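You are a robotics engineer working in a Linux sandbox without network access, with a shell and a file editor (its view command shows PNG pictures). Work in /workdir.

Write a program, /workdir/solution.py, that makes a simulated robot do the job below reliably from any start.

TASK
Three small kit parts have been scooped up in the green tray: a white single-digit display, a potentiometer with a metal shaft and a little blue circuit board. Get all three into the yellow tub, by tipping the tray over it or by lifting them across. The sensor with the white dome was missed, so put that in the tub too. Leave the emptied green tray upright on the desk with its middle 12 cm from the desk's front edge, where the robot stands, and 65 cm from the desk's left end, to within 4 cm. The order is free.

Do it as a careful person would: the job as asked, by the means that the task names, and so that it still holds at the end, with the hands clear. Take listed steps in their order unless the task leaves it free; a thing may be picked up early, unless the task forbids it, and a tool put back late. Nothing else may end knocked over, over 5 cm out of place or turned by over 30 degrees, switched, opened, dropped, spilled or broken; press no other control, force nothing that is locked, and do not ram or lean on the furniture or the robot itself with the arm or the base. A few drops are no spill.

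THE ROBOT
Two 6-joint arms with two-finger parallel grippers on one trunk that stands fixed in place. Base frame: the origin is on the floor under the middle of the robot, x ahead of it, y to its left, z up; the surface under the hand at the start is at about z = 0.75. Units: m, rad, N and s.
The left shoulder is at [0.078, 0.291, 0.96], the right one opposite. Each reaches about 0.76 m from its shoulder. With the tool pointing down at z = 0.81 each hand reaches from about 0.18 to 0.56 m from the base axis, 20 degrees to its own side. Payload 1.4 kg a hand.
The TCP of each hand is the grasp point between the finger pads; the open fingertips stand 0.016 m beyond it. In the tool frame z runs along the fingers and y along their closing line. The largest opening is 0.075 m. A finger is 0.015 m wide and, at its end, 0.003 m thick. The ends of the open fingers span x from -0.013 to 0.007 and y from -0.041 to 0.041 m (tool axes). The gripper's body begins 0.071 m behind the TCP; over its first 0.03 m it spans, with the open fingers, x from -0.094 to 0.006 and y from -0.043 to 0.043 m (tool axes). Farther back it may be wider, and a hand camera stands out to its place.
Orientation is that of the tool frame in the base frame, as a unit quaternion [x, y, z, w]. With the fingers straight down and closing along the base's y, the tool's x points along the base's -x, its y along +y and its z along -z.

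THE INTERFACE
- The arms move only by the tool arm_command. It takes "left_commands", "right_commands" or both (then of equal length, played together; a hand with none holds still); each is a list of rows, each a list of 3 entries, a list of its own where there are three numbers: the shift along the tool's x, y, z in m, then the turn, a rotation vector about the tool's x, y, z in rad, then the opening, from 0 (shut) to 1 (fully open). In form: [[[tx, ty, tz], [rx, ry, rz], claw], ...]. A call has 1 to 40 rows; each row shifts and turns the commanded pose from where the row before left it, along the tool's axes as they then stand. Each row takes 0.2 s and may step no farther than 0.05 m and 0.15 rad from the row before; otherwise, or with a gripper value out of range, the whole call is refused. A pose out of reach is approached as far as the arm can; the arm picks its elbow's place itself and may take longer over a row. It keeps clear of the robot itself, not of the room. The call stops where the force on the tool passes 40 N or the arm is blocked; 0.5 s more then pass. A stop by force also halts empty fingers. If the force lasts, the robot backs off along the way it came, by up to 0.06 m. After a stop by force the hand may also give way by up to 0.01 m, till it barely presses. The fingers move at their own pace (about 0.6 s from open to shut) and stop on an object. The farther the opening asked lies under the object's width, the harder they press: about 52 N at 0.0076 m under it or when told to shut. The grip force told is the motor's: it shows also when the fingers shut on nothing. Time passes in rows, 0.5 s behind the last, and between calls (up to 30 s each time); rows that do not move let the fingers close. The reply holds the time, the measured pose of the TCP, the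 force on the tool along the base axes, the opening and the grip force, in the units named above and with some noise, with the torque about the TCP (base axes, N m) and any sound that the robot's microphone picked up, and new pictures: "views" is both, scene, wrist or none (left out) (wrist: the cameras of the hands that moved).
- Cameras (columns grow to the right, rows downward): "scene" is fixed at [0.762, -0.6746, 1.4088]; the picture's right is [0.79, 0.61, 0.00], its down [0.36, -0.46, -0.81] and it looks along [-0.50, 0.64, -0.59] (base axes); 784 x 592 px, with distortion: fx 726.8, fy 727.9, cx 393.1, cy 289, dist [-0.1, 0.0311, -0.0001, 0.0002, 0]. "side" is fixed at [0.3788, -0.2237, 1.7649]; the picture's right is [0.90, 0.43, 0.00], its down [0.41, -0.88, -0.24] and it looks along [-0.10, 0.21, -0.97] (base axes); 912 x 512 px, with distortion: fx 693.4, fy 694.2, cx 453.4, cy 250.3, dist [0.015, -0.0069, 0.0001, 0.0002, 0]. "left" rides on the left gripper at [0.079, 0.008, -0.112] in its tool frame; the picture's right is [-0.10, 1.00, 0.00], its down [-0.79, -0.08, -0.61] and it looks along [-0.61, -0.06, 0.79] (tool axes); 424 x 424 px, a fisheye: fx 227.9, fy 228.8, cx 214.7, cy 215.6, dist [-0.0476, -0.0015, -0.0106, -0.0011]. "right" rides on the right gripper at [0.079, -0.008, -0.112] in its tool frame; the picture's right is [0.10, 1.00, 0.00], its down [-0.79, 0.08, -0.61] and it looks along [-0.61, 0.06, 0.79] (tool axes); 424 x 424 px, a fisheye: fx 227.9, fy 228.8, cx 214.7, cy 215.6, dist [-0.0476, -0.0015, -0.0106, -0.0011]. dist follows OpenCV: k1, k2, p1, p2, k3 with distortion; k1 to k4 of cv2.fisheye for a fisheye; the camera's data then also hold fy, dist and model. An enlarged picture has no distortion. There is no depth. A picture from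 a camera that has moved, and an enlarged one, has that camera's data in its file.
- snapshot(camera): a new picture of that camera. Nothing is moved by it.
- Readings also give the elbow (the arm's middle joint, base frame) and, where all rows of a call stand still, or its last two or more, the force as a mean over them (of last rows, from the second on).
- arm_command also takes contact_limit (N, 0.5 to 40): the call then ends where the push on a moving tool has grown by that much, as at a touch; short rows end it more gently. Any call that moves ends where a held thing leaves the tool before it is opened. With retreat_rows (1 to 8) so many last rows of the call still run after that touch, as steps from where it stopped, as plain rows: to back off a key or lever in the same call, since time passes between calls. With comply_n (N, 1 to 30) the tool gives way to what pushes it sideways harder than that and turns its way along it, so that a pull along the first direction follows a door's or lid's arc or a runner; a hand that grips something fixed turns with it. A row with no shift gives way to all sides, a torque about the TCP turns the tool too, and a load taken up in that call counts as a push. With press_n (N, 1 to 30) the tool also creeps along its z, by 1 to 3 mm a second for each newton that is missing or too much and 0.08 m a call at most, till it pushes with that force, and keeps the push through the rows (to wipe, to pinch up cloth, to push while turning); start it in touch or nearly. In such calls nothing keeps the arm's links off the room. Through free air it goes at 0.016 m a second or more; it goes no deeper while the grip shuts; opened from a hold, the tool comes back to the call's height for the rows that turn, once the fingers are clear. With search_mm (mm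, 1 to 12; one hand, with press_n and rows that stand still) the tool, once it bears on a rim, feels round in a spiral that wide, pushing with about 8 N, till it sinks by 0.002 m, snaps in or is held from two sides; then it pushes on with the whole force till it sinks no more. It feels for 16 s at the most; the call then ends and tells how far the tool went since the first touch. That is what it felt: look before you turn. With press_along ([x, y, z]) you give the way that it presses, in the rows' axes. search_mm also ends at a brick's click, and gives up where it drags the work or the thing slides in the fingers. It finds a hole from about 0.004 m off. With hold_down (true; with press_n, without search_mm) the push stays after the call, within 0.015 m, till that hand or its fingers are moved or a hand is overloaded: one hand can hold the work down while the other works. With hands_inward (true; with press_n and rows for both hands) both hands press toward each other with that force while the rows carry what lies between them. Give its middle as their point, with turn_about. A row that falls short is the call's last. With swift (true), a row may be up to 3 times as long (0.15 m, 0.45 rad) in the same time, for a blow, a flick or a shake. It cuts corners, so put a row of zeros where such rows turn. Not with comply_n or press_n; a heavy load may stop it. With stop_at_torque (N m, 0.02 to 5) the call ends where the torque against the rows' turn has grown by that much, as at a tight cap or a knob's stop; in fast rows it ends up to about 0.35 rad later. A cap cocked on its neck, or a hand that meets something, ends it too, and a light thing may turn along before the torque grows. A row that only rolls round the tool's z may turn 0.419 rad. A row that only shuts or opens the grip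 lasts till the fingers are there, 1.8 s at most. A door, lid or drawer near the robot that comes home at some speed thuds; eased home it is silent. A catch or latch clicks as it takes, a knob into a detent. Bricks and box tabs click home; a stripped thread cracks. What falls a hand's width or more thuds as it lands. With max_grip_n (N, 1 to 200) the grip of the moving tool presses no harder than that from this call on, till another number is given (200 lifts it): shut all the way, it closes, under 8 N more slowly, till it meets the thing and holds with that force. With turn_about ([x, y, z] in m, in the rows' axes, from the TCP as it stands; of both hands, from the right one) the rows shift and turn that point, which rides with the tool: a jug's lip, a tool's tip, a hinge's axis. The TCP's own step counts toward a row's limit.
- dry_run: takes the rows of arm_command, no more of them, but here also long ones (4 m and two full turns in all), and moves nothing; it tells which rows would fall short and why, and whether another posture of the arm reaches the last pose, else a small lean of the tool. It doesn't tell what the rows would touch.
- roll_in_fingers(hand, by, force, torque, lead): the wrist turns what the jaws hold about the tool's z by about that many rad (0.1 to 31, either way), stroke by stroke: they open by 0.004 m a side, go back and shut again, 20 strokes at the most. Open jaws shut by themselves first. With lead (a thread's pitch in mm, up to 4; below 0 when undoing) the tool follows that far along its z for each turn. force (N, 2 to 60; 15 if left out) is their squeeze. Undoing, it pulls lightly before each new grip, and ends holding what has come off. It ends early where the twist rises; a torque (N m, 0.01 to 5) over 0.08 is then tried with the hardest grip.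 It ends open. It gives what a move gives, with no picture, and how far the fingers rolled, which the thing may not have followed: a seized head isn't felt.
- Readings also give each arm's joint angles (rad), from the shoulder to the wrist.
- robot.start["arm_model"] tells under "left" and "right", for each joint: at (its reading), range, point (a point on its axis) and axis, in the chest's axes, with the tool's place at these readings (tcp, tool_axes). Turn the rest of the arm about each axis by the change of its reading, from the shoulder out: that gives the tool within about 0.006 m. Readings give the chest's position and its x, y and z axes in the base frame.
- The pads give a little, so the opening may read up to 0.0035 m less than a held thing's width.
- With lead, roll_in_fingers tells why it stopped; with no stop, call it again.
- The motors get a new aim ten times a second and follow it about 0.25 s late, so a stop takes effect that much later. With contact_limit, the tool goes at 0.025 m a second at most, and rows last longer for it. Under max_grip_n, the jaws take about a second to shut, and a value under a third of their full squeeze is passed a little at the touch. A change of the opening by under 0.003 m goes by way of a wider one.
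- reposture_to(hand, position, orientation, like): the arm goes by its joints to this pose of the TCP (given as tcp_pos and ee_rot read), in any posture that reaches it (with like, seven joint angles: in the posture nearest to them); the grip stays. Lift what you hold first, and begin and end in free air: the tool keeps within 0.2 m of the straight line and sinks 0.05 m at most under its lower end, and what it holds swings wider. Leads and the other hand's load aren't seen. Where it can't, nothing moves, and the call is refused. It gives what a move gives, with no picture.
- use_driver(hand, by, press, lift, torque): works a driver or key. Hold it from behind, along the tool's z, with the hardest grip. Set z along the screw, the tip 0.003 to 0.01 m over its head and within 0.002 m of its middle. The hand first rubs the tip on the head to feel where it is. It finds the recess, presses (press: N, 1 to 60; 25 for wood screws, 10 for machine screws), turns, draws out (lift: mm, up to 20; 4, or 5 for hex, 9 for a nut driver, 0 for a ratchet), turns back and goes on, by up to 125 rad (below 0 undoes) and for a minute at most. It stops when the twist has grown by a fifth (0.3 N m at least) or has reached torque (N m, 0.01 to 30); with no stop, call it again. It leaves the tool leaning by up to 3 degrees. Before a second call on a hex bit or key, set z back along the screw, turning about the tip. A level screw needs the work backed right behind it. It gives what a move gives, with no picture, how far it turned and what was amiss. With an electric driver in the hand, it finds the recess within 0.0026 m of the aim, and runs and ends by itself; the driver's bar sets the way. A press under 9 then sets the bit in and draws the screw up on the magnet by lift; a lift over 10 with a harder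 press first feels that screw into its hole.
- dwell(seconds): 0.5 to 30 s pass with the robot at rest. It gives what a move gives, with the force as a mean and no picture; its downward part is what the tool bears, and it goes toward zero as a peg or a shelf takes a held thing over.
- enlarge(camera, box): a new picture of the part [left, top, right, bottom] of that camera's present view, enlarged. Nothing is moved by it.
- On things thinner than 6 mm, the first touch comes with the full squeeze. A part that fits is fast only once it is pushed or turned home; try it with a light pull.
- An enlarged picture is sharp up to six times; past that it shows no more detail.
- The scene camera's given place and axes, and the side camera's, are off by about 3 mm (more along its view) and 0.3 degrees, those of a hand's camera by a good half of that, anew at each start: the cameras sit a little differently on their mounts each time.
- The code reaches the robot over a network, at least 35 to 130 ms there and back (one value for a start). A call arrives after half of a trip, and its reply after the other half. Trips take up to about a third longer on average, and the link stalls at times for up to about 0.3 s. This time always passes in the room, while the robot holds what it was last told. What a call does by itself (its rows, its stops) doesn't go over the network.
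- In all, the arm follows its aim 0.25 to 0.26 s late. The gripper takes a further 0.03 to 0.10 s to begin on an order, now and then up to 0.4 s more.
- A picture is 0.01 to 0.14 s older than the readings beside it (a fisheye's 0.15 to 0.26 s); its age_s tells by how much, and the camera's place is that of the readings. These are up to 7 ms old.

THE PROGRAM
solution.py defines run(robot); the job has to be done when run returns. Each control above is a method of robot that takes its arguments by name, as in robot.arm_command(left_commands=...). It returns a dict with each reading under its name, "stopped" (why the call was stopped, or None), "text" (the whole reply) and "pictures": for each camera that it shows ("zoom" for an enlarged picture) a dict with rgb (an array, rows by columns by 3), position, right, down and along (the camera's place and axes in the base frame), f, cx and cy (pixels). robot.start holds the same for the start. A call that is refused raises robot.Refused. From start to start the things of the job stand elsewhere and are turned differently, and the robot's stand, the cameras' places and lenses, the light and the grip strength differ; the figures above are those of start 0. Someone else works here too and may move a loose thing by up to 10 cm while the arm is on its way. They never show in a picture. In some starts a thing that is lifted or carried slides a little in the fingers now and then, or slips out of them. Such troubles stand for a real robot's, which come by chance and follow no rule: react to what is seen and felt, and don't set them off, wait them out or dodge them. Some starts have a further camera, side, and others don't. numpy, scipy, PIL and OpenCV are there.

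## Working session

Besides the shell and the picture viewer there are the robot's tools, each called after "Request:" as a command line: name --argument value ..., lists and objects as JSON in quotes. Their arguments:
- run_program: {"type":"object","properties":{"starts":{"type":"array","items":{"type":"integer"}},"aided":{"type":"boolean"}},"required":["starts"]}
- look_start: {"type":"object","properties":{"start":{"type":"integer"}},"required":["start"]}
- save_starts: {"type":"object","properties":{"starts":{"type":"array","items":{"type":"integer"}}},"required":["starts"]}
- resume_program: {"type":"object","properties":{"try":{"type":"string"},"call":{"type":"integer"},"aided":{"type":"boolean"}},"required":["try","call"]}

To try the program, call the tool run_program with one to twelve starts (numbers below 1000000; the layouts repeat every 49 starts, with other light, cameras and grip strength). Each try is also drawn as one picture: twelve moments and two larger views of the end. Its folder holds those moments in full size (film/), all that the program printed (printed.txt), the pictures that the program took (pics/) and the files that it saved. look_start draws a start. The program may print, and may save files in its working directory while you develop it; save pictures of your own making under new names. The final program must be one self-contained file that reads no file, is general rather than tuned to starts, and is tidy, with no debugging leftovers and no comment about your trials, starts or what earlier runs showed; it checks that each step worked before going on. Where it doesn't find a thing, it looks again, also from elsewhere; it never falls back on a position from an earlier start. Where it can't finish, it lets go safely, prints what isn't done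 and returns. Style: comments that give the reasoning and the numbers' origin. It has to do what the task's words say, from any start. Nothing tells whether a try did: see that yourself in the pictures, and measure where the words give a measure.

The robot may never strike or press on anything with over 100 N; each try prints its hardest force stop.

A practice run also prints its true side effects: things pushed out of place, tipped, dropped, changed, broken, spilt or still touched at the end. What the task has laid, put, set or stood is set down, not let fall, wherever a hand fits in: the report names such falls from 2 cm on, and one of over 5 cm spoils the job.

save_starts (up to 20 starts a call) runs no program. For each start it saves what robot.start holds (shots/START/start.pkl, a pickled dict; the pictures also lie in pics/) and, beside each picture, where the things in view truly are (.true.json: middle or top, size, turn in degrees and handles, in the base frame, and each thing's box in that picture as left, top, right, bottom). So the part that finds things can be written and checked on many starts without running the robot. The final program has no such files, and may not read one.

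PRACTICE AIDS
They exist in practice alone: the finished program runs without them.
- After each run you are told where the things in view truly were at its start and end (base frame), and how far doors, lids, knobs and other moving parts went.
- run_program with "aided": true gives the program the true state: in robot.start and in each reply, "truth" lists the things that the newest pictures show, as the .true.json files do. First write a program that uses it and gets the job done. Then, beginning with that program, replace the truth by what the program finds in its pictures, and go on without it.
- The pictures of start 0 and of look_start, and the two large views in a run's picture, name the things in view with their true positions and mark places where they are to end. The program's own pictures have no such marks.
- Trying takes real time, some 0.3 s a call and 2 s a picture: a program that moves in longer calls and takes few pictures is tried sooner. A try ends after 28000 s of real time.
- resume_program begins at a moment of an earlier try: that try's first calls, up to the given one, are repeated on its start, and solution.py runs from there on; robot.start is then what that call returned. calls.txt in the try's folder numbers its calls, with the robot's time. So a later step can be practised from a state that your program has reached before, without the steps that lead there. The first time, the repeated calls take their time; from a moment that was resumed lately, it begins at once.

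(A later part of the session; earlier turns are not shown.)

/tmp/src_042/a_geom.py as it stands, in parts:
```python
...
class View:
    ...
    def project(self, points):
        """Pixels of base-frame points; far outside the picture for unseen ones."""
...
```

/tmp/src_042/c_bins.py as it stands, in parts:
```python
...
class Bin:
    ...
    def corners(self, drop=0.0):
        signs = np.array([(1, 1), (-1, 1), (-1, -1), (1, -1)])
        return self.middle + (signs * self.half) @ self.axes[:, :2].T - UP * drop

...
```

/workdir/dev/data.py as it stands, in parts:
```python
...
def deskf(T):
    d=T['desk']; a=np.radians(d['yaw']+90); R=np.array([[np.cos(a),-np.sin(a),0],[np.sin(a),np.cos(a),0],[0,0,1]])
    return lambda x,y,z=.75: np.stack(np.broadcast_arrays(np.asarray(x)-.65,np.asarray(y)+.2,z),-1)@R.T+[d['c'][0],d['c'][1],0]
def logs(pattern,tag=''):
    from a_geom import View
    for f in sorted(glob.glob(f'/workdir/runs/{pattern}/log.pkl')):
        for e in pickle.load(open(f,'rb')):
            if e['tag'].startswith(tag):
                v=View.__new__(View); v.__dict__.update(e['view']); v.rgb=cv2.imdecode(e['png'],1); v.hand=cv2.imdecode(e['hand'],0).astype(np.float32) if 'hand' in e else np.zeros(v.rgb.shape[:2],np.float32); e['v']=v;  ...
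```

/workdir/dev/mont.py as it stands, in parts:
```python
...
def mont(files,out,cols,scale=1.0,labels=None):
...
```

Request:
run_program --starts '[1005,205,208,209,212,213,214,216,222,227]' --aided true

```text
start 1005: the program ran to its end; ended at 350 s after 203 calls; force stops 0; side effects: none; picture: runs/044_start1005/film.png
truly, at the start (base frame, m): motion sensor middle [0.719, -0.007, 0.764], turned -34.0 degrees; spent cell tub top [0.453, -0.044, 0.752], turned -51.0 degrees; motor driver board middle [0.537, 0.2, 0.76], turned -90.0 degrees; single-digit display middle [0.475, 0.197, 0.759], turned -90.0 degrees; potentiometer middle [0.506, 0.205, 0.762], turned -90.0 degrees; parts tray middle [0.493, 0.21, 0.763], turned 0.0 degrees; desk middle [0.75, -0.1, 0.375], turned -90.0 degrees; remote right key middle [0.615, -0.27, 0.759], slid to -0.0 (shut 0.0, open 0.0); remote three key middle [0.611, -0.252, 0.759], slid to -0.0 (shut 0.0, open 0.0); remote six key middle [0.609, -0.242, 0.759], slid to -0.0 (shut 0.0, open 0.0); remote nine key middle [0.606, -0.232, 0.759], slid to -0.0 (shut 0.0, open 0.0); remote up key middle [0.629, -0.278, 0.759], slid to -0.0 (shut 0.0, open 0.0); remote ok key middle [0.626, -0.268, 0.759], slid to -0.0 (shut 0.0, open 0.0); remote hash key middle [0.604, -0.223, 0.759], slid to -0.0 (shut 0.0, open 0.0); remote down key middle [0.624, -0.259, 0.759], slid to -0.0 (shut 0.0, open 0.0); remote two key middle [0.621, -0.25, 0.759], slid to -0.0 (shut 0.0, open 0.0)
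truly, at the end (base frame, m): motion sensor middle [0.44, -0.058, 0.768], turned -54.0 degrees; spent cell tub top [0.453, -0.044, 0.752], turned -52.0 degrees; motor driver board middle [0.46, -0.032, 0.758], turned -59.0 degrees; single-digit display middle [0.468, -0.063, 0.758], turned -139.0 degrees; potentiometer middle [0.439, -0.031, 0.76], turned -139.0 degrees; parts tray middle [0.382, 0.19, 0.762], turned 0.0 degrees; desk middle [0.75, -0.1, 0.375], turned -90.0 degrees
truly, parts that move: remote right key slides from 0 (shut) to 0 (open) mm: -0 at the start, -0 to -0 on the way, -0 at the end; remote three key slides from 0 (shut) to 0 (open) mm: -0 at the start, -0 to -0 on the way, -0 at the end; remote six key slides from 0 (shut) to 0 (open) mm: -0 at the start, -0 to -0 on the way, -0 at the end; remote nine key slides from 0 (shut) to 0 (open) mm: -0 at the start, -0 to -0 on the way, -0 at the end; remote up key slides from 0 (shut) to 0 (open) mm: -0 at the start, -0 to -0 on the way, -0 at the end; remote ok key slides from 0 (shut) to 0 (open) mm: -0 at the start, -0 to -0 on the way, -0 at the end; remote hash key slides from 0 (shut) to 0 (open) mm: -0 at the start, -0 to -0 on the way, -0 at the end; remote down key slides from 0 (shut) to 0 (open) mm: -0 at the start, -0 to -0 on the way, -0 at the end
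Done

start 205: the program ran to its end; ended at 341 s after 198 calls; force stops 0; side effects: none; picture: runs/044_start205/film.png
truly, at the start (base frame, m): motion sensor middle [0.669, -0.057, 0.764], turned -34.0 degrees; spent cell tub top [0.354, 0.018, 0.752], turned 154.0 degrees; motor driver board middle [0.487, 0.15, 0.76], turned -90.0 degrees; single-digit display middle [0.425, 0.147, 0.759], turned -90.0 degrees; potentiometer middle [0.456, 0.155, 0.762], turned -90.0 degrees; parts tray middle [0.442, 0.16, 0.763], turned 0.0 degrees; desk middle [0.7, -0.15, 0.375], turned -90.0 degrees; potentiometer shaft middle [0.468, 0.15, 0.762], turned to 0.0 degrees (shut 0.0, open 300.0); spent cell tub middle [0.354, 0.018, 0.775], turned 154.0 degrees; left kit box clip middle [0.607, 0.311, 0.766], turned to 80.0 degrees (shut 0.0, open 80.0); kit box lid middle [0.642, 0.214, 0.772], turned to 186.0 degrees (shut 0.0, open 186.0); remote hash key middle [0.554, -0.273, 0.759], slid to -0.0 (shut 0.0, open 0.0); sleeved remote control middle [0.57, -0.294, 0.756], turned -168.0 degrees; remote zero key middle [0.565, -0.271, 0.759], slid to -0.0 (shut 0.0, open 0.0); remote seven key middle [0.578, -0.278, 0.759], slid to -0.0 (shut 0.0, open 0.0); fresh alkaline cell middle [0.607, -0.44, 0.761], turned -90.0 degrees
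truly, at the end (base frame, m): motion sensor middle [0.367, 0.037, 0.768], turned -35.0 degrees; spent cell tub top [0.355, 0.017, 0.752], turned 154.0 degrees; motor driver board middle [0.362, 0.003, 0.765], turned -144.0 degrees; single-digit display middle [0.343, 0.023, 0.758], turned -117.0 degrees; potentiometer middle [0.377, 0.017, 0.76], turned -129.0 degrees; parts tray middle [0.333, 0.135, 0.762], turned -2.0 degrees; desk middle [0.7, -0.15, 0.375], turned -90.0 degrees; fan rig switch middle [0.549, -0.62, 0.779], slid to 0.0 (shut 0.0, open 0.008); speed knob middle [0.545, -0.706, 0.782], turned to 0.0 degrees (shut 0.0, open 270.0); fan rig shaft middle [0.588, -0.674, 0.821], turned to 0.0 degrees (shut 0.0, open 360.0); fan rig middle [0.57, -0.66, 0.783], turned -90.0 degrees; fresh alkaline cell middle [0.607, -0.44, 0.761], turned -90.0 degrees; remote hash key middle [0.554, -0.273, 0.759], slid to -0.0 (shut 0.0, open 0.0); sleeved remote control middle [0.57, -0.294, 0.756], turned -168.0 degrees; pliers middle [0.542, 0.71, 0.758], turned -98.0 degrees
truly, parts that move: potentiometer shaft turns from 0 (shut) to 300 (open) degrees: 0 at the start, 0 to 0 on the way, 0 at the end; left kit box clip turns from 0 (shut) to 80 (open) degrees: 80 at the start, 80 to 80 on the way, 80 at the end; kit box lid turns from 0 (shut) to 186 (open) degrees: 186 at the start, 186 to 186 on the way, 186 at the end; remote hash key slides from 0 (shut) to 0 (open) mm: -0 at the start, -0 to -0 on the way, -0 at the end; remote zero key slides from 0 (shut) to 0 (open) mm: -0 at the start, -0 to -0 on the way, -0 at the end; remote seven key slides from 0 (shut) to 0 (open) mm: -0 at the start, -0 to -0 on the way, -0 at the end; remote star key slides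 from 0 (shut) to 0 (open) mm: -0 at the start, -0 to -0 on the way, -0 at the end; fan rig switch slides from 0 (shut) to 8 (open) mm: 0 at the start, 0 to 0 on the way, 0 at the end
Done

start 208: the program ran to its end; ended at 317 s after 181 calls; force stops 0; side effects: none; picture: runs/044_start208/film.png
truly, at the start (base frame, m): motion sensor middle [0.645, -0.301, 0.764], turned -79.0 degrees; spent cell tub top [0.366, -0.014, 0.752], turned 170.0 degrees; motor driver board middle [0.662, -0.026, 0.76], turned -135.0 degrees; single-digit display middle [0.617, 0.016, 0.759], turned -135.0 degrees; potentiometer middle [0.644, -0.001, 0.762], turned -135.0 degrees; parts tray middle [0.638, 0.013, 0.763], turned -45.0 degrees; desk middle [0.601, -0.389, 0.375], turned -135.0 degrees; fresh alkaline cell middle [0.331, -0.528, 0.761], turned -135.0 degrees; fresh alkaline cell middle [0.343, -0.54, 0.761], turned -135.0 degrees; fresh alkaline cell middle [0.355, -0.552, 0.761], turned -135.0 degrees; tray of fresh cells middle [0.361, -0.559, 0.76], turned -135.0 degrees; fresh alkaline cell middle [0.367, -0.565, 0.761], turned -135.0 degrees; spent cell tub middle [0.366, -0.014, 0.775], turned 170.0 degrees; fan rig switch middle [0.162, -0.614, 0.779], slid to 0.0 (shut 0.0, open 0.008); fresh alkaline cell middle [0.379, -0.577, 0.761], turned -135.0 degrees; sleeved remote control middle [0.407, -0.398, 0.756], turned 147.0 degrees
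truly, at the end (base frame, m): motion sensor middle [0.365, -0.019, 0.768], turned -7.0 degrees; spent cell tub top [0.366, -0.014, 0.752], turned 170.0 degrees; motor driver board middle [0.371, -0.029, 0.758], turned -102.0 degrees; single-digit display middle [0.341, -0.012, 0.758], turned -96.0 degrees; potentiometer middle [0.37, 0.01, 0.76], turned 171.0 degrees; parts tray middle [0.545, 0.07, 0.762], turned -45.0 degrees; desk middle [0.601, -0.389, 0.375], turned -135.0 degrees; fan rig switch middle [0.162, -0.614, 0.779], slid to 0.0 (shut 0.0, open 0.008); fresh alkaline cell middle [0.331, -0.528, 0.761], turned -135.0 degrees; fresh alkaline cell middle [0.343, -0.54, 0.761], turned -135.0 degrees; fan rig shaft middle [0.151, -0.68, 0.821], turned to 0.0 degrees (shut 0.0, open 360.0); fresh alkaline cell middle [0.355, -0.552, 0.761], turned -135.0 degrees; tray of fresh cells middle [0.361, -0.559, 0.76], turned -135.0 degrees; fresh alkaline cell middle [0.367, -0.565, 0.761], turned -135.0 degrees; fresh alkaline cell middle [0.379, -0.577, 0.761], turned -135.0 degrees; fan rig middle [0.149, -0.658, 0.783], turned -135.0 degrees
truly, parts that move: fan rig switch slides from 0 (shut) to 8 (open) mm: 0 at the start, 0 to 0 on the way, 0 at the end; fan rig shaft turns from 0 (shut) to 360 (open) degrees: 0 at the start, 0 to 0 on the way, 0 at the end; potentiometer shaft turns from 0 (shut) to 300 (open) degrees: 0 at the start, 0 to 0 on the way, 0 at the end; kit box lid turns from 0 (shut) to 186 (open) degrees: 186 at the start, 186 to 186 on the way, 186 at the end; left kit box clip turns from 0 (shut) to 80 (open) degrees: 80 at the start, 80 to 80 on the way, 80 at the end; contact spring slides from 0 (shut) to 8 (open) mm: -0 at the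 start, -0 to -0 on the way, -0 at the end
Done

start 209: the program ran to its end; ended at 316 s after 175 calls; force stops 0; side effects: none; picture: runs/044_start209/film.png
truly, at the start (base frame, m): motion sensor middle [0.669, -0.057, 0.764], turned -34.0 degrees; spent cell tub top [0.349, -0.055, 0.752], turned -28.0 degrees; motor driver board middle [0.487, 0.15, 0.76], turned -90.0 degrees; single-digit display middle [0.425, 0.147, 0.759], turned -90.0 degrees; potentiometer middle [0.456, 0.155, 0.762], turned -90.0 degrees; parts tray middle [0.442, 0.16, 0.763], turned 0.0 degrees; desk middle [0.7, -0.15, 0.375], turned -90.0 degrees; spent cell tub middle [0.349, -0.055, 0.775], turned -28.0 degrees; remote three key middle [0.561, -0.302, 0.759], slid to -0.0 (shut 0.0, open 0.0); remote six key middle [0.559, -0.292, 0.759], slid to -0.0 (shut 0.0, open 0.0); remote nine key middle [0.556, -0.282, 0.759], slid to -0.0 (shut 0.0, open 0.0); remote hash key middle [0.554, -0.273, 0.759], slid to -0.0 (shut 0.0, open 0.0); remote two key middle [0.571, -0.3, 0.759], slid to -0.0 (shut 0.0, open 0.0); remote five key middle [0.569, -0.29, 0.759], slid to -0.0 (shut 0.0, open 0.0); sleeved remote control middle [0.57, -0.294, 0.756], turned -168.0 degrees; remote eight key middle [0.567, -0.28, 0.759], slid to -0.0 (shut 0.0, open 0.0)
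truly, at the end (base frame, m): motion sensor middle [0.358, -0.034, 0.764], turned -38.0 degrees; spent cell tub top [0.349, -0.055, 0.752], turned -28.0 degrees; motor driver board middle [0.34, -0.068, 0.758], turned 155.0 degrees; single-digit display middle [0.33, -0.044, 0.758], turned -129.0 degrees; potentiometer middle [0.376, -0.05, 0.762], turned -102.0 degrees; parts tray middle [0.331, 0.149, 0.762], turned 0.0 degrees; desk middle [0.7, -0.15, 0.375], turned -90.0 degrees; fan rig switch middle [0.549, -0.62, 0.779], slid to 0.0 (shut 0.0, open 0.008); speed knob middle [0.545, -0.706, 0.782], turned to 0.0 degrees (shut 0.0, open 270.0); fan rig shaft middle [0.588, -0.674, 0.821], turned to 0.0 degrees (shut 0.0, open 360.0); fan rig middle [0.57, -0.66, 0.783], turned -90.0 degrees; remote three key middle [0.561, -0.302, 0.759], slid to -0.0 (shut 0.0, open 0.0); fresh alkaline cell middle [0.607, -0.44, 0.761], turned -90.0 degrees; remote six key middle [0.559, -0.292, 0.759], slid to -0.0 (shut 0.0, open 0.0); remote nine key middle [0.556, -0.282, 0.759], slid to -0.0 (shut 0.0, open 0.0); pliers middle [0.542, 0.71, 0.758], turned -98.0 degrees
truly, parts that move: remote three key slides from 0 (shut) to 0 (open) mm: -0 at the start, -0 to -0 on the way, -0 at the end; remote six key slides from 0 (shut) to 0 (open) mm: -0 at the start, -0 to -0 on the way, -0 at the end; remote nine key slides from 0 (shut) to 0 (open) mm: -0 at the start, -0 to -0 on the way, -0 at the end; remote hash key slides from 0 (shut) to 0 (open) mm: -0 at the start, -0 to -0 on the way, -0 at the end; remote two key slides from 0 (shut) to 0 (open) mm: -0 at the start, -0 to -0 on the way, -0 at the end; remote five key slides from 0 (shut) to 0 (open) mm: -0 at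 the start, -0 to -0 on the way, -0 at the end; remote eight key slides from 0 (shut) to 0 (open) mm: -0 at the start, -0 to -0 on the way, -0 at the end; fan rig switch slides from 0 (shut) to 8 (open) mm: 0 at the start, 0 to 0 on the way, 0 at the end
Done

start 212: the program ran to its end; ended at 372 s after 196 calls; force stops 0; side effects: none; picture: runs/044_start212/film.png
truly, at the start (base frame, m): motion sensor middle [0.397, -0.478, 0.764], turned -79.0 degrees; spent cell tub top [0.208, -0.157, 0.752], turned -94.0 degrees; motor driver board middle [0.415, -0.203, 0.76], turned -135.0 degrees; single-digit display middle [0.369, -0.161, 0.759], turned -135.0 degrees; potentiometer middle [0.397, -0.178, 0.762], turned -135.0 degrees; parts tray middle [0.391, -0.164, 0.763], turned -45.0 degrees; desk middle [0.354, -0.566, 0.375], turned -135.0 degrees; sealed controller board pack middle [0.337, -0.421, 0.76], turned -45.0 degrees; jumper wire middle [0.392, -0.363, 0.755], turned -45.0 degrees; rainbow ribbon cable middle [0.424, -0.378, 0.766], turned -45.0 degrees; jumper wire middle [0.398, -0.364, 0.755], turned -45.0 degrees; clear kit box middle [0.44, -0.368, 0.77], turned -52.0 degrees; ultrasonic sensor middle [0.309, -0.463, 0.759], turned -150.0 degrees; sealed character display pack middle [0.222, -0.455, 0.761], turned -45.0 degrees; sealed diode pack middle [0.285, -0.496, 0.758], turned -45.0 degrees; zip bag of resistors middle [0.474, -0.373, 0.756], turned -45.0 degrees
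truly, at the end (base frame, m): motion sensor middle [0.209, -0.162, 0.773], turned -88.0 degrees; spent cell tub top [0.208, -0.157, 0.752], turned -94.0 degrees; motor driver board middle [0.216, -0.158, 0.758], turned 79.0 degrees; single-digit display middle [0.189, -0.156, 0.758], turned 87.0 degrees; potentiometer middle [0.219, -0.183, 0.761], turned 133.0 degrees; parts tray middle [0.295, -0.102, 0.762], turned -45.0 degrees; desk middle [0.354, -0.566, 0.375], turned -135.0 degrees; sealed character display pack middle [0.222, -0.455, 0.761], turned -45.0 degrees; sealed diode pack middle [0.285, -0.496, 0.758], turned -45.0 degrees; zip bag with a servo middle [0.251, -0.559, 0.76], turned -45.0 degrees; ultrasonic sensor middle [0.309, -0.463, 0.759], turned -150.0 degrees; propeller middle [0.305, -0.527, 0.757], turned -45.0 degrees; sleeved remote control middle [0.16, -0.575, 0.756], turned 147.0 degrees; sealed controller board pack middle [0.337, -0.421, 0.76], turned -45.0 degrees; zip bag with a motor middle [0.21, -0.616, 0.76], turned -45.0 degrees; black battery lead middle [0.36, -0.542, 0.755]
truly, parts that move: remote zero key slides from 0 (shut) to 0 (open) mm: -0 at the start, -0 to -0 on the way, -0 at the end; remote star key slides from 0 (shut) to 0 (open) mm: -0 at the start, -0 to -0 on the way, -0 at the end; remote hash key slides from 0 (shut) to 0 (open) mm: -0 at the start, -0 to -0 on the way, -0 at the end; remote eight key slides from 0 (shut) to 0 (open) mm: -0 at the start, -0 to -0 on the way, -0 at the end; remote seven key slides from 0 (shut) to 0 (open) mm: -0 at the start, -0 to -0 on the way, -0 at the end; remote nine key slides from 0 (shut) to 0 (open) mm: -0 at the start, -0 to -0 on the way, -0 at the end;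 potentiometer shaft turns from 0 (shut) to 300 (open) degrees: 0 at the start, 0 to 0 on the way, 0 at the end; kit box lid turns from 0 (shut) to 186 (open) degrees: 186 at the start, 186 to 186 on the way, 186 at the end
Done

start 213: the program ran to its end; ended at 329 s after 188 calls; force stops 0; side effects: none; picture: runs/044_start213/film.png
truly, at the start (base frame, m): motion sensor middle [0.619, -0.057, 0.764], turned -34.0 degrees; spent cell tub top [0.36, -0.065, 0.752], turned 21.0 degrees; motor driver board middle [0.437, 0.15, 0.76], turned -90.0 degrees; single-digit display middle [0.375, 0.147, 0.759], turned -90.0 degrees; potentiometer middle [0.406, 0.155, 0.762], turned -90.0 degrees; parts tray middle [0.392, 0.16, 0.763], turned 0.0 degrees; desk middle [0.65, -0.15, 0.375], turned -90.0 degrees; spent cell tub middle [0.36, -0.065, 0.775], turned 21.0 degrees; remote right key middle [0.515, -0.32, 0.759], slid to -0.0 (shut 0.0, open 0.0); remote three key middle [0.511, -0.302, 0.759], slid to -0.0 (shut 0.0, open 0.0); remote six key middle [0.509, -0.292, 0.759], slid to -0.0 (shut 0.0, open 0.0); remote up key middle [0.528, -0.328, 0.759], slid to -0.0 (shut 0.0, open 0.0); remote nine key middle [0.506, -0.282, 0.759], slid to -0.0 (shut 0.0, open 0.0); remote ok key middle [0.526, -0.318, 0.759], slid to -0.0 (shut 0.0, open 0.0); remote down key middle [0.524, -0.309, 0.759], slid to -0.0 (shut 0.0, open 0.0); remote hash key middle [0.504, -0.273, 0.759], slid to -0.0 (shut 0.0, open 0.0)
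truly, at the end (base frame, m): motion sensor middle [0.374, -0.063, 0.772], turned -78.0 degrees; spent cell tub top [0.36, -0.065, 0.752], turned 21.0 degrees; motor driver board middle [0.367, -0.066, 0.761], turned -155.0 degrees; single-digit display middle [0.353, -0.045, 0.758], turned -156.0 degrees; potentiometer middle [0.339, -0.068, 0.76], turned -69.0 degrees; parts tray middle [0.291, 0.147, 0.762], turned 1.0 degrees; desk middle [0.65, -0.15, 0.375], turned -90.0 degrees; fan rig switch middle [0.499, -0.62, 0.779], slid to 0.0 (shut 0.0, open 0.008); speed knob middle [0.495, -0.706, 0.782], turned to 0.0 degrees (shut 0.0, open 270.0); fresh alkaline cell middle [0.557, -0.44, 0.761], turned -90.0 degrees; fan rig middle [0.52, -0.66, 0.783], turned -90.0 degrees; remote right key middle [0.515, -0.32, 0.759], slid to -0.0 (shut 0.0, open 0.0); remote three key middle [0.511, -0.302, 0.759], slid to -0.0 (shut 0.0, open 0.0); remote up key middle [0.528, -0.328, 0.759], slid to -0.0 (shut 0.0, open 0.0); remote six key middle [0.509, -0.292, 0.759], slid to -0.0 (shut 0.0, open 0.0); remote ok key middle [0.526, -0.318, 0.759], slid to -0.0 (shut 0.0, open 0.0)
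truly, parts that move: remote right key slides from 0 (shut) to 0 (open) mm: -0 at the start, -0 to -0 on the way, -0 at the end; remote three key slides from 0 (shut) to 0 (open) mm: -0 at the start, -0 to -0 on the way, -0 at the end; remote six key slides from 0 (shut) to 0 (open) mm: -0 at the start, -0 to -0 on the way, -0 at the end; remote up key slides from 0 (shut) to 0 (open) mm: -0 at the start, -0 to -0 on the way, -0 at the end; remote nine key slides from 0 (shut) to 0 (open) mm: -0 at the start, -0 to -0 on the way, -0 at the end; remote ok key slides from 0 (shut) to 0 (open) mm: -0 at the start, -0 to -0 on the way, -0 at the end; remote down key slides from 0 (shut) to 0 (open) mm: -0 at the start, -0 to -0 on the way, -0 at the end; remote hash key slides from 0 (shut) to 0 (open) mm: -0 at the start, -0 to -0 on the way, -0 at the end
Done

start 214: the program ran to its end; ended at 364 s after 193 calls; force stops 0; side effects: none; picture: runs/044_start214/film.png
truly, at the start (base frame, m): motion sensor middle [0.433, -0.514, 0.764], turned -79.0 degrees; spent cell tub top [0.214, -0.163, 0.752], turned -24.0 degrees; motor driver board middle [0.45, -0.238, 0.76], turned -135.0 degrees; single-digit display middle [0.404, -0.197, 0.759], turned -135.0 degrees; potentiometer middle [0.432, -0.213, 0.762], turned -135.0 degrees; parts tray middle [0.426, -0.2, 0.763], turned -45.0 degrees; desk middle [0.389, -0.601, 0.375], turned -135.0 degrees; potentiometer shaft middle [0.437, -0.225, 0.762], turned to 0.0 degrees (shut 0.0, open 300.0); jumper wire middle [0.427, -0.398, 0.755], turned -45.0 degrees; jumper wire middle [0.433, -0.399, 0.755], turned -45.0 degrees; rainbow ribbon cable middle [0.459, -0.413, 0.766], turned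 -45.0 degrees; clear kit box middle [0.476, -0.404, 0.77], turned -52.0 degrees; sealed controller board pack middle [0.372, -0.456, 0.76], turned -45.0 degrees; zip bag of resistors middle [0.509, -0.409, 0.756], turned -45.0 degrees; jumper wire middle [0.509, -0.445, 0.755], turned -45.0 degrees; jumper wire middle [0.481, -0.475, 0.756], turned -45.0 degrees
truly, at the end (base frame, m): motion sensor middle [0.235, -0.171, 0.768], turned -102.0 degrees; spent cell tub top [0.214, -0.163, 0.752], turned -24.0 degrees; motor driver board middle [0.211, -0.166, 0.758], turned 78.0 degrees; single-digit display middle [0.204, -0.145, 0.759], turned -49.0 degrees; potentiometer middle [0.21, -0.172, 0.767], turned 136.0 degrees; parts tray middle [0.332, -0.144, 0.762], turned -76.0 degrees; desk middle [0.389, -0.601, 0.375], turned -135.0 degrees; sealed character display pack middle [0.258, -0.49, 0.761], turned -45.0 degrees; sealed diode pack middle [0.321, -0.532, 0.758], turned -45.0 degrees; zip bag with a servo middle [0.286, -0.595, 0.76], turned -45.0 degrees; ultrasonic sensor middle [0.345, -0.498, 0.759], turned -150.0 degrees; sleeved remote control middle [0.195, -0.611, 0.756], turned 147.0 degrees; propeller middle [0.34, -0.563, 0.757], turned -45.0 degrees; sealed controller board pack middle [0.372, -0.456, 0.76], turned -45.0 degrees; zip bag with a motor middle [0.245, -0.651, 0.76], turned -45.0 degrees; black battery lead middle [0.397, -0.578, 0.755]
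truly, parts that move: potentiometer shaft turns from 0 (shut) to 300 (open) degrees: 0 at the start, 0 to 0.1 on the way, 0.1 at the end; remote star key slides from 0 (shut) to 0 (open) mm: -0 at the start, -0 to -0 on the way, -0 at the end; remote seven key slides from 0 (shut) to 0 (open) mm: -0 at the start, -0 to -0 on the way, -0 at the end; remote four key slides from 0 (shut) to 0 (open) mm: -0 at the start, -0 to -0 on the way, -0 at the end; remote one key slides from 0 (shut) to 0 (open) mm: -0 at the start, -0 to -0 on the way, -0 at the end; kit box lid turns from 0 (shut) to 186 (open) degrees: 186 at the start, 186 to 186 on the way, 186 at the end; left kit box clip turns from 0 (shut) to 80 (open) degrees: 80 at the start, 80 to 80 on the way, 80 at the end; contact spring slides from 0 (shut) to 8 (open) mm: -0 at the start, -0 to -0 on the way, -0 at the end
Done

start 216: the program ran to its end; ended at 335 s after 193 calls; force stops 0; side effects: none; picture: runs/044_start216/film.png
truly, at the start (base frame, m): motion sensor middle [0.645, -0.301, 0.764], turned -79.0 degrees; spent cell tub top [0.381, 0.019, 0.752], turned 53.0 degrees; motor driver board middle [0.662, -0.026, 0.76], turned -135.0 degrees; single-digit display middle [0.617, 0.016, 0.759], turned -135.0 degrees; potentiometer middle [0.644, -0.001, 0.762], turned -135.0 degrees; parts tray middle [0.638, 0.013, 0.763], turned -45.0 degrees; desk middle [0.601, -0.389, 0.375], turned -135.0 degrees; fresh alkaline cell middle [0.331, -0.528, 0.761], turned -135.0 degrees; fresh alkaline cell middle [0.343, -0.54, 0.761], turned -135.0 degrees; fresh alkaline cell middle [0.355, -0.552, 0.761], turned -135.0 degrees; spent cell tub middle [0.381, 0.019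, 0.775], turned 53.0 degrees; fan rig switch middle [0.162, -0.614, 0.779], slid to 0.0 (shut 0.0, open 0.008); tray of fresh cells middle [0.361, -0.559, 0.76], turned -135.0 degrees; fresh alkaline cell middle [0.367, -0.565, 0.761], turned -135.0 degrees; fresh alkaline cell middle [0.379, -0.577, 0.761], turned -135.0 degrees; remote three key middle [0.395, -0.398, 0.759], slid to -0.0 (shut 0.0, open 0.0)
truly, at the end (base frame, m): motion sensor middle [0.372, 0.005, 0.766], turned -42.0 degrees; spent cell tub top [0.381, 0.019, 0.752], turned 52.0 degrees; motor driver board middle [0.392, 0.016, 0.758], turned -129.0 degrees; single-digit display middle [0.361, 0.034, 0.758], turned -127.0 degrees; potentiometer middle [0.397, 0.035, 0.76], turned 113.0 degrees; parts tray middle [0.539, 0.078, 0.762], turned -45.0 degrees; desk middle [0.601, -0.389, 0.375], turned -135.0 degrees; fresh alkaline cell middle [0.331, -0.528, 0.761], turned -135.0 degrees; fresh alkaline cell middle [0.343, -0.54, 0.761], turned -135.0 degrees; fan rig switch middle [0.162, -0.614, 0.779], slid to 0.0 (shut 0.0, open 0.008); fresh alkaline cell middle [0.355, -0.552, 0.761], turned -135.0 degrees; tray of fresh cells middle [0.361, -0.559, 0.76], turned -135.0 degrees; fresh alkaline cell middle [0.367, -0.565, 0.761], turned -135.0 degrees; fan rig shaft middle [0.151, -0.68, 0.821], turned to 0.0 degrees (shut 0.0, open 360.0); fresh alkaline cell middle [0.379, -0.577, 0.761], turned -135.0 degrees; remote three key middle [0.395, -0.398, 0.759], slid to -0.0 (shut 0.0, open 0.0)
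truly, parts that move: fan rig switch slides from 0 (shut) to 8 (open) mm: 0 at the start, 0 to 0 on the way, 0 at the end; remote three key slides from 0 (shut) to 0 (open) mm: -0 at the start, -0 to -0 on the way, -0 at the end; remote two key slides from 0 (shut) to 0 (open) mm: -0 at the start, -0 to -0 on the way, -0 at the end; fan rig shaft turns from 0 (shut) to 360 (open) degrees: 0 at the start, 0 to 0 on the way, 0 at the end; potentiometer shaft turns from 0 (shut) to 300 (open) degrees: 0 at the start, 0 to 0 on the way, 0 at the end; kit box lid turns from 0 (shut) to 186 (open) degrees: 186 at the start, 186 to 186 on the way, 186 at the end; contact spring slides from 0 (shut) to 8 (open) mm: -0 at the start, -0 to -0 on the way, -0 at the end
Done

start 222: the program ran to its end; ended at 315 s after 178 calls; force stops 0; side effects: none; picture: runs/044_start222/film.png
truly, at the start (base frame, m): motion sensor middle [0.719, -0.057, 0.764], turned -34.0 degrees; spent cell tub top [0.468, -0.116, 0.752], turned 48.0 degrees; motor driver board middle [0.537, 0.15, 0.76], turned -90.0 degrees; single-digit display middle [0.475, 0.147, 0.759], turned -90.0 degrees; potentiometer middle [0.506, 0.155, 0.762], turned -90.0 degrees; parts tray middle [0.492, 0.16, 0.763], turned 0.0 degrees; desk middle [0.75, -0.15, 0.375], turned -90.0 degrees; potentiometer shaft middle [0.518, 0.15, 0.762], turned to 0.0 degrees (shut 0.0, open 300.0); remote right key middle [0.615, -0.32, 0.759], slid to -0.0 (shut 0.0, open 0.0); remote three key middle [0.611, -0.302, 0.759], slid to -0.0 (shut 0.0, open 0.0); remote six key middle [0.609, -0.292, 0.759], slid to -0.0 (shut 0.0, open 0.0); remote nine key middle [0.606, -0.282, 0.759], slid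 to -0.0 (shut 0.0, open 0.0); remote hash key middle [0.604, -0.272, 0.759], slid to -0.0 (shut 0.0, open 0.0); spent cell tub middle [0.468, -0.116, 0.775], turned 48.0 degrees; fan rig switch middle [0.599, -0.62, 0.779], slid to 0.0 (shut 0.0, open 0.008); remote up key middle [0.629, -0.328, 0.759], slid to -0.0 (shut 0.0, open 0.0)
truly, at the end (base frame, m): motion sensor middle [0.463, -0.14, 0.764], turned 135.0 degrees; spent cell tub top [0.466, -0.118, 0.752], turned 48.0 degrees; motor driver board middle [0.475, -0.112, 0.764], turned -137.0 degrees; single-digit display middle [0.483, -0.137, 0.759], turned 67.0 degrees; potentiometer middle [0.443, -0.117, 0.76], turned -95.0 degrees; parts tray middle [0.378, 0.136, 0.762], turned -1.0 degrees; desk middle [0.75, -0.15, 0.375], turned -90.0 degrees; fan rig switch middle [0.599, -0.62, 0.779], slid to 0.0 (shut 0.0, open 0.008)
truly, parts that move: potentiometer shaft turns from 0 (shut) to 300 (open) degrees: 0 at the start, 0 to 0 on the way, 0 at the end; remote right key slides from 0 (shut) to 0 (open) mm: -0 at the start, -0 to -0 on the way, -0 at the end; remote three key slides from 0 (shut) to 0 (open) mm: -0 at the start, -0 to -0 on the way, -0 at the end; remote six key slides from 0 (shut) to 0 (open) mm: -0 at the start, -0 to -0 on the way, -0 at the end; remote nine key slides from 0 (shut) to 0 (open) mm: -0 at the start, -0 to -0 on the way, -0 at the end; remote hash key slides from 0 (shut) to 0 (open) mm: -0 at the start, -0 to -0 on the way, -0 at the end; fan rig switch slides from 0 (shut) to 8 (open) mm: 0 at the start, 0 to 0 on the way, 0 at the end; remote up key slides from 0 (shut) to 0 (open) mm: -0 at the start, -0 to -0 on the way, -0 at the end
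Done

start 227: the program ran to its end; ended at 335 s after 184 calls; force stops 0; side effects: none; picture: runs/044_start227/film.png
truly, at the start (base frame, m): motion sensor middle [0.645, -0.231, 0.764], turned -79.0 degrees; spent cell tub top [0.418, 0.093, 0.752], turned -149.0 degrees; motor driver board middle [0.662, 0.045, 0.76], turned -135.0 degrees; single-digit display middle [0.617, 0.086, 0.759], turned -135.0 degrees; potentiometer middle [0.644, 0.07, 0.762], turned -135.0 degrees; parts tray middle [0.638, 0.083, 0.763], turned -45.0 degrees; desk middle [0.601, -0.318, 0.375], turned -135.0 degrees; fresh alkaline cell middle [0.331, -0.458, 0.761], turned -135.0 degrees; fresh alkaline cell middle [0.343, -0.47, 0.761], turned -135.0 degrees; fresh alkaline cell middle [0.355, -0.482, 0.761], turned -135.0 degrees; fresh alkaline cell middle [0.367, -0.494, 0.761], turned -135.0 degrees; tray of fresh cells middle [0.361, -0.488, 0.76], turned -135.0 degrees; fan rig switch middle [0.162, -0.544, 0.779], slid to 0.0 (shut 0.0, open 0.008); fresh alkaline cell middle [0.379, -0.506, 0.761], turned -135.0 degrees; fan rig shaft middle [0.151, -0.609, 0.821], turned to 0.0 degrees (shut 0.0, open 360.0); fresh alkaline cell middle [0.391, -0.518, 0.761], turned -135.0 degrees
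truly, at the end (base frame, m): motion sensor middle [0.402, 0.082, 0.767], turned -54.0 degrees; spent cell tub top [0.418, 0.093, 0.752], turned -149.0 degrees; motor driver board middle [0.423, 0.081, 0.758], turned -136.0 degrees; single-digit display middle [0.407, 0.11, 0.758], turned -144.0 degrees; potentiometer middle [0.43, 0.098, 0.762], turned 60.0 degrees; parts tray middle [0.543, 0.134, 0.762], turned -43.0 degrees; desk middle [0.601, -0.318, 0.375], turned -135.0 degrees; fan rig shaft middle [0.151, -0.609, 0.821], turned to 0.0 degrees (shut 0.0, open 360.0); fan rig switch middle [0.162, -0.544, 0.779], slid to 0.0 (shut 0.0, open 0.008); fan rig middle [0.149, -0.587, 0.783], turned -135.0 degrees; fresh alkaline cell middle [0.331, -0.458, 0.761], turned -135.0 degrees; fresh alkaline cell middle [0.343, -0.47, 0.761], turned -135.0 degrees; speed knob middle [0.098, -0.602, 0.782], turned to 0.0 degrees (shut 0.0, open 270.0); fresh alkaline cell middle [0.355, -0.482, 0.761], turned -135.0 degrees; fresh alkaline cell middle [0.367, -0.494, 0.761], turned -135.0 degrees; tray of fresh cells middle [0.361, -0.488, 0.76], turned -135.0 degrees
truly, parts that move: fan rig switch slides from 0 (shut) to 8 (open) mm: 0 at the start, 0 to 0 on the way, 0 at the end; fan rig shaft turns from 0 (shut) to 360 (open) degrees: 0 at the start, 0 to 0 on the way, 0 at the end; speed knob turns from 0 (shut) to 270 (open) degrees: 0 at the start, 0 to 0 on the way, 0 at the end; potentiometer shaft turns from 0 (shut) to 300 (open) degrees: 0 at the start, 0 to 0 on the way, 0 at the end; trainer switch slides from 0 (shut) to 8 (open) mm: 0 at the start, 0 to 0 on the way, 0 at the end; contact spring slides from 0 (shut) to 8 (open) mm: -0 at the start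, -0 to -0 on the way, -0 at the end
Done
```

```bash
cd /workdir/runs; for d in 044*; do echo $d $(grep -E "front|  end|goal err" $d/notes.txt | cut -c11- | sed 's/00000000000[0-9]*//' | tr '\n' '|' | cut -c1-330); grep -E "TROUBLE|TEXT|FORCE|SEARCH|share" $d/notes.txt | cut -c1-200; done; cat 044_start214/printed.txt; ls 044_start214
```

```text
044_start1005 front 0.0 [0.2591 0.2101 0.75 ] 1.04| end 0.63| end 0.631| end 0.63| end 0.631|goal err [-0.9 -8.9 0. ]|
105.9 #59   level share 0.69
155.1 #87   level share 0.64
173.4 #97   level share 0.57
202.6 #115   level share 0.5
273.5 #152   rim share 0.48
273.5 #152 SEARCH green tray
044_start205 front -0.5 [0.2148 0.1636 0.75 ] 0.85| end 0.636| end 0.637| end 0.633| end 0.637|goal err [ 4.7 -0.5 0. ]|
 58.1 #38   level share 0.6
100.9 #56   level share 0.68
115.0 #64   level share 0.62
143.5 #80   level share 0.56
190.2 #107   level share 0.34
044_start208 front -44.5 [0.4814 0.1677 0.75 ] 0.52| end 0.621| end 0.628| end 0.621| end 0.628|goal err [ 12. -11.8 0. ]|
 58.5 #38   level share 0.68
100.4 #56   level share 0.5
118.8 #68   level share 0.65
145.0 #81   level share 0.34
187.2 #105   level share 0.26
207.5 #117   level share 0.65
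295.9 #169   level share 0.5
044_start209 front -0.5 [0.2158 0.1606 0.75 ] 0.98| end 0.639| end 0.643| end 0.63| end 0.634|goal err [ 5.7 -1.9 0. ]|
115.2 #65   level share 0.68
141.5 #79   level share 0.62
183.1 #101   level share 0.3
044_start212 front -45.5 [ 0.2276 -0.0052 0.75 ] 0.25| front -45.5 [ 0.2255 -0.0031 0.75 ] 0.29| front -45.0 [ 0.2229 -0.0055 0.75 ] 0.3| end 0.618| end 0.622| end 0.639| end 0.643|goal err [ 1. -13.8 0. ]|
 82.6 #52   rim share 0.57
 82.6 #52   level share 0.57
 95.7 #60   level share 0.64
138.3 #78   level share 0.62
159.0 #87   level share 0.22
189.2 #101   level share 0.46
209.1 #109   level share 0.18
214.1 #112   rim share 0.62
214.1 #112   level share 0.62
221.4 #115   level share 0.1
234.1 #122   rim share 0.68
234.1 #122   level share 0.65
245.7 #128   level share 0.69
262.0 #137   level share 0.4
347.0 #180   level share 0.4
364.0 #192   level share 0.62
044_start213 front 0.0 [0.1648 0.161 0.75 ] 0.72| end 0.63| end 0.631| end 0.63| end 0.631|goal err [ 4.8 -8. 0. ]|
100.7 #55   level share 0.69
171.4 #97   level share 0.62
200.7 #114   level share 0.26
044_start214 front -44.0 [ 0.2587 -0.0323 0.75 ] 0.35| end 0.621| end 0.622| end 0.615| end 0.619|goal err [ -3.8 -17.4 0. ]|
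 82.6 #50   rim share 0.6
 82.6 #50   level share 0.6
 95.5 #58   level share 0.68
145.4 #78   level share 0.45
166.6 #86   level share 0.32
180.7 #94   rim share 0.68
180.7 #94   level share 0.62
217.4 #111   level share 0.35
232.4 #121   level share 0.68
260.1 #138   level share 0.38
272.7 #145   rim share 0.65
272.7 #145   level share 0.65
344.0 #181   level share 0.68
044_start216 front -44.5 [0.4628 0.1753 0.75 ] 0.57| end 0.618| end 0.625| end 0.624| end 0.631|goal err [ -6.6 -19.6 0. ]|
 57.1 #38   level share 0.56
 99.6 #56   level share 0.46
143.3 #82   level share 0.28
183.9 #106   level share 0.34
312.3 #179   level share 0.65
044_start222 front 0.0 [0.2524 0.1684 0.75 ] 1.06| end 0.63| end 0.634| end 0.636| end 0.637|goal err [-7.6 3.9 0. ]|
148.9 #82   level share 0.58
193.1 #107   level share 0.26
296.3 #167   level share 0.6
044_start227 front -45.0 [0.4848 0.2398 0.75 ] 0.52| end 0.621| end 0.628| end 0.621| end 0.628|goal err [13.4 -9.8 0. ]|
120.3 #69   level share 0.57
146.3 #82   level share 0.36
312.9 #172   level share 0.65
Done
calls.pkl
calls.txt
film
film.png
log.pkl
notes.txt
pics
printed.txt
solution.py
```

```bash
cd /workdir/dev; cat > t91.py <<'E'
from t13 import *
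ims=[];lab=[]
for pat in('044_start1005','044_start208','044_start216','044_start214'):
  for tag in('lookout','endzoom'):
    e=next(logs(pat,tag)); v=e['v']; f=deskf(e['T']); im=np.ascontiguousarray(v.rgb[...,::-1]); k=700/im.shape[0]; im=cv2.resize(im,None,fx=k,fy=k,interpolation=cv2.INTER_CUBIC)
    for y,c in((.75,(0,0,255)),(.74,(0,255,0))):
        for q in v.project(f(np.arange(.16,.5,.02),y)): cv2.circle(im,tuple(np.int32((q+.5)*k)),1,c,-1)
    for q in v.project(f(.16,np.arange(-.2,.75,.03))): cv2.circle(im,tuple(np.int32((q+.5)*k)),1,(0,0,255),-1)
    t=e['T']['parts tray']
    for q in v.project(Bin(TRAY,t['c'],np.radians(t['yaw'])).corners()): cv2.circle(im,tuple(np.int32((q+.5)*k)),1,(0,0,255),-1)
    print(pat,v.position,v.rgb.shape)
    ims.append(np.ascontiguousarray(im[::-1,::-1])); lab.append(pat)
mont(ims[:6],'/tmp/a.png',3,1.0,lab[:6])
E
python t91.py
```

```text
044_start1005 [0.1837 0.4724 1.1336] (424, 424, 3)
044_start1005 [0.1836 0.4724 1.1336] (424, 424, 3)
044_start208 [0.2324 0.4373 1.1293] (424, 424, 3)
044_start208 [0.2324 0.4373 1.1293] (424, 424, 3)
044_start216 [0.2327 0.4391 1.1285] (424, 424, 3)
044_start216 [0.2326 0.4391 1.1285] (424, 424, 3)
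044_start214 [0.2964 0.2423 1.127 ] (424, 424, 3)
044_start214 [0.2964 0.2423 1.1271] (424, 424, 3)
```

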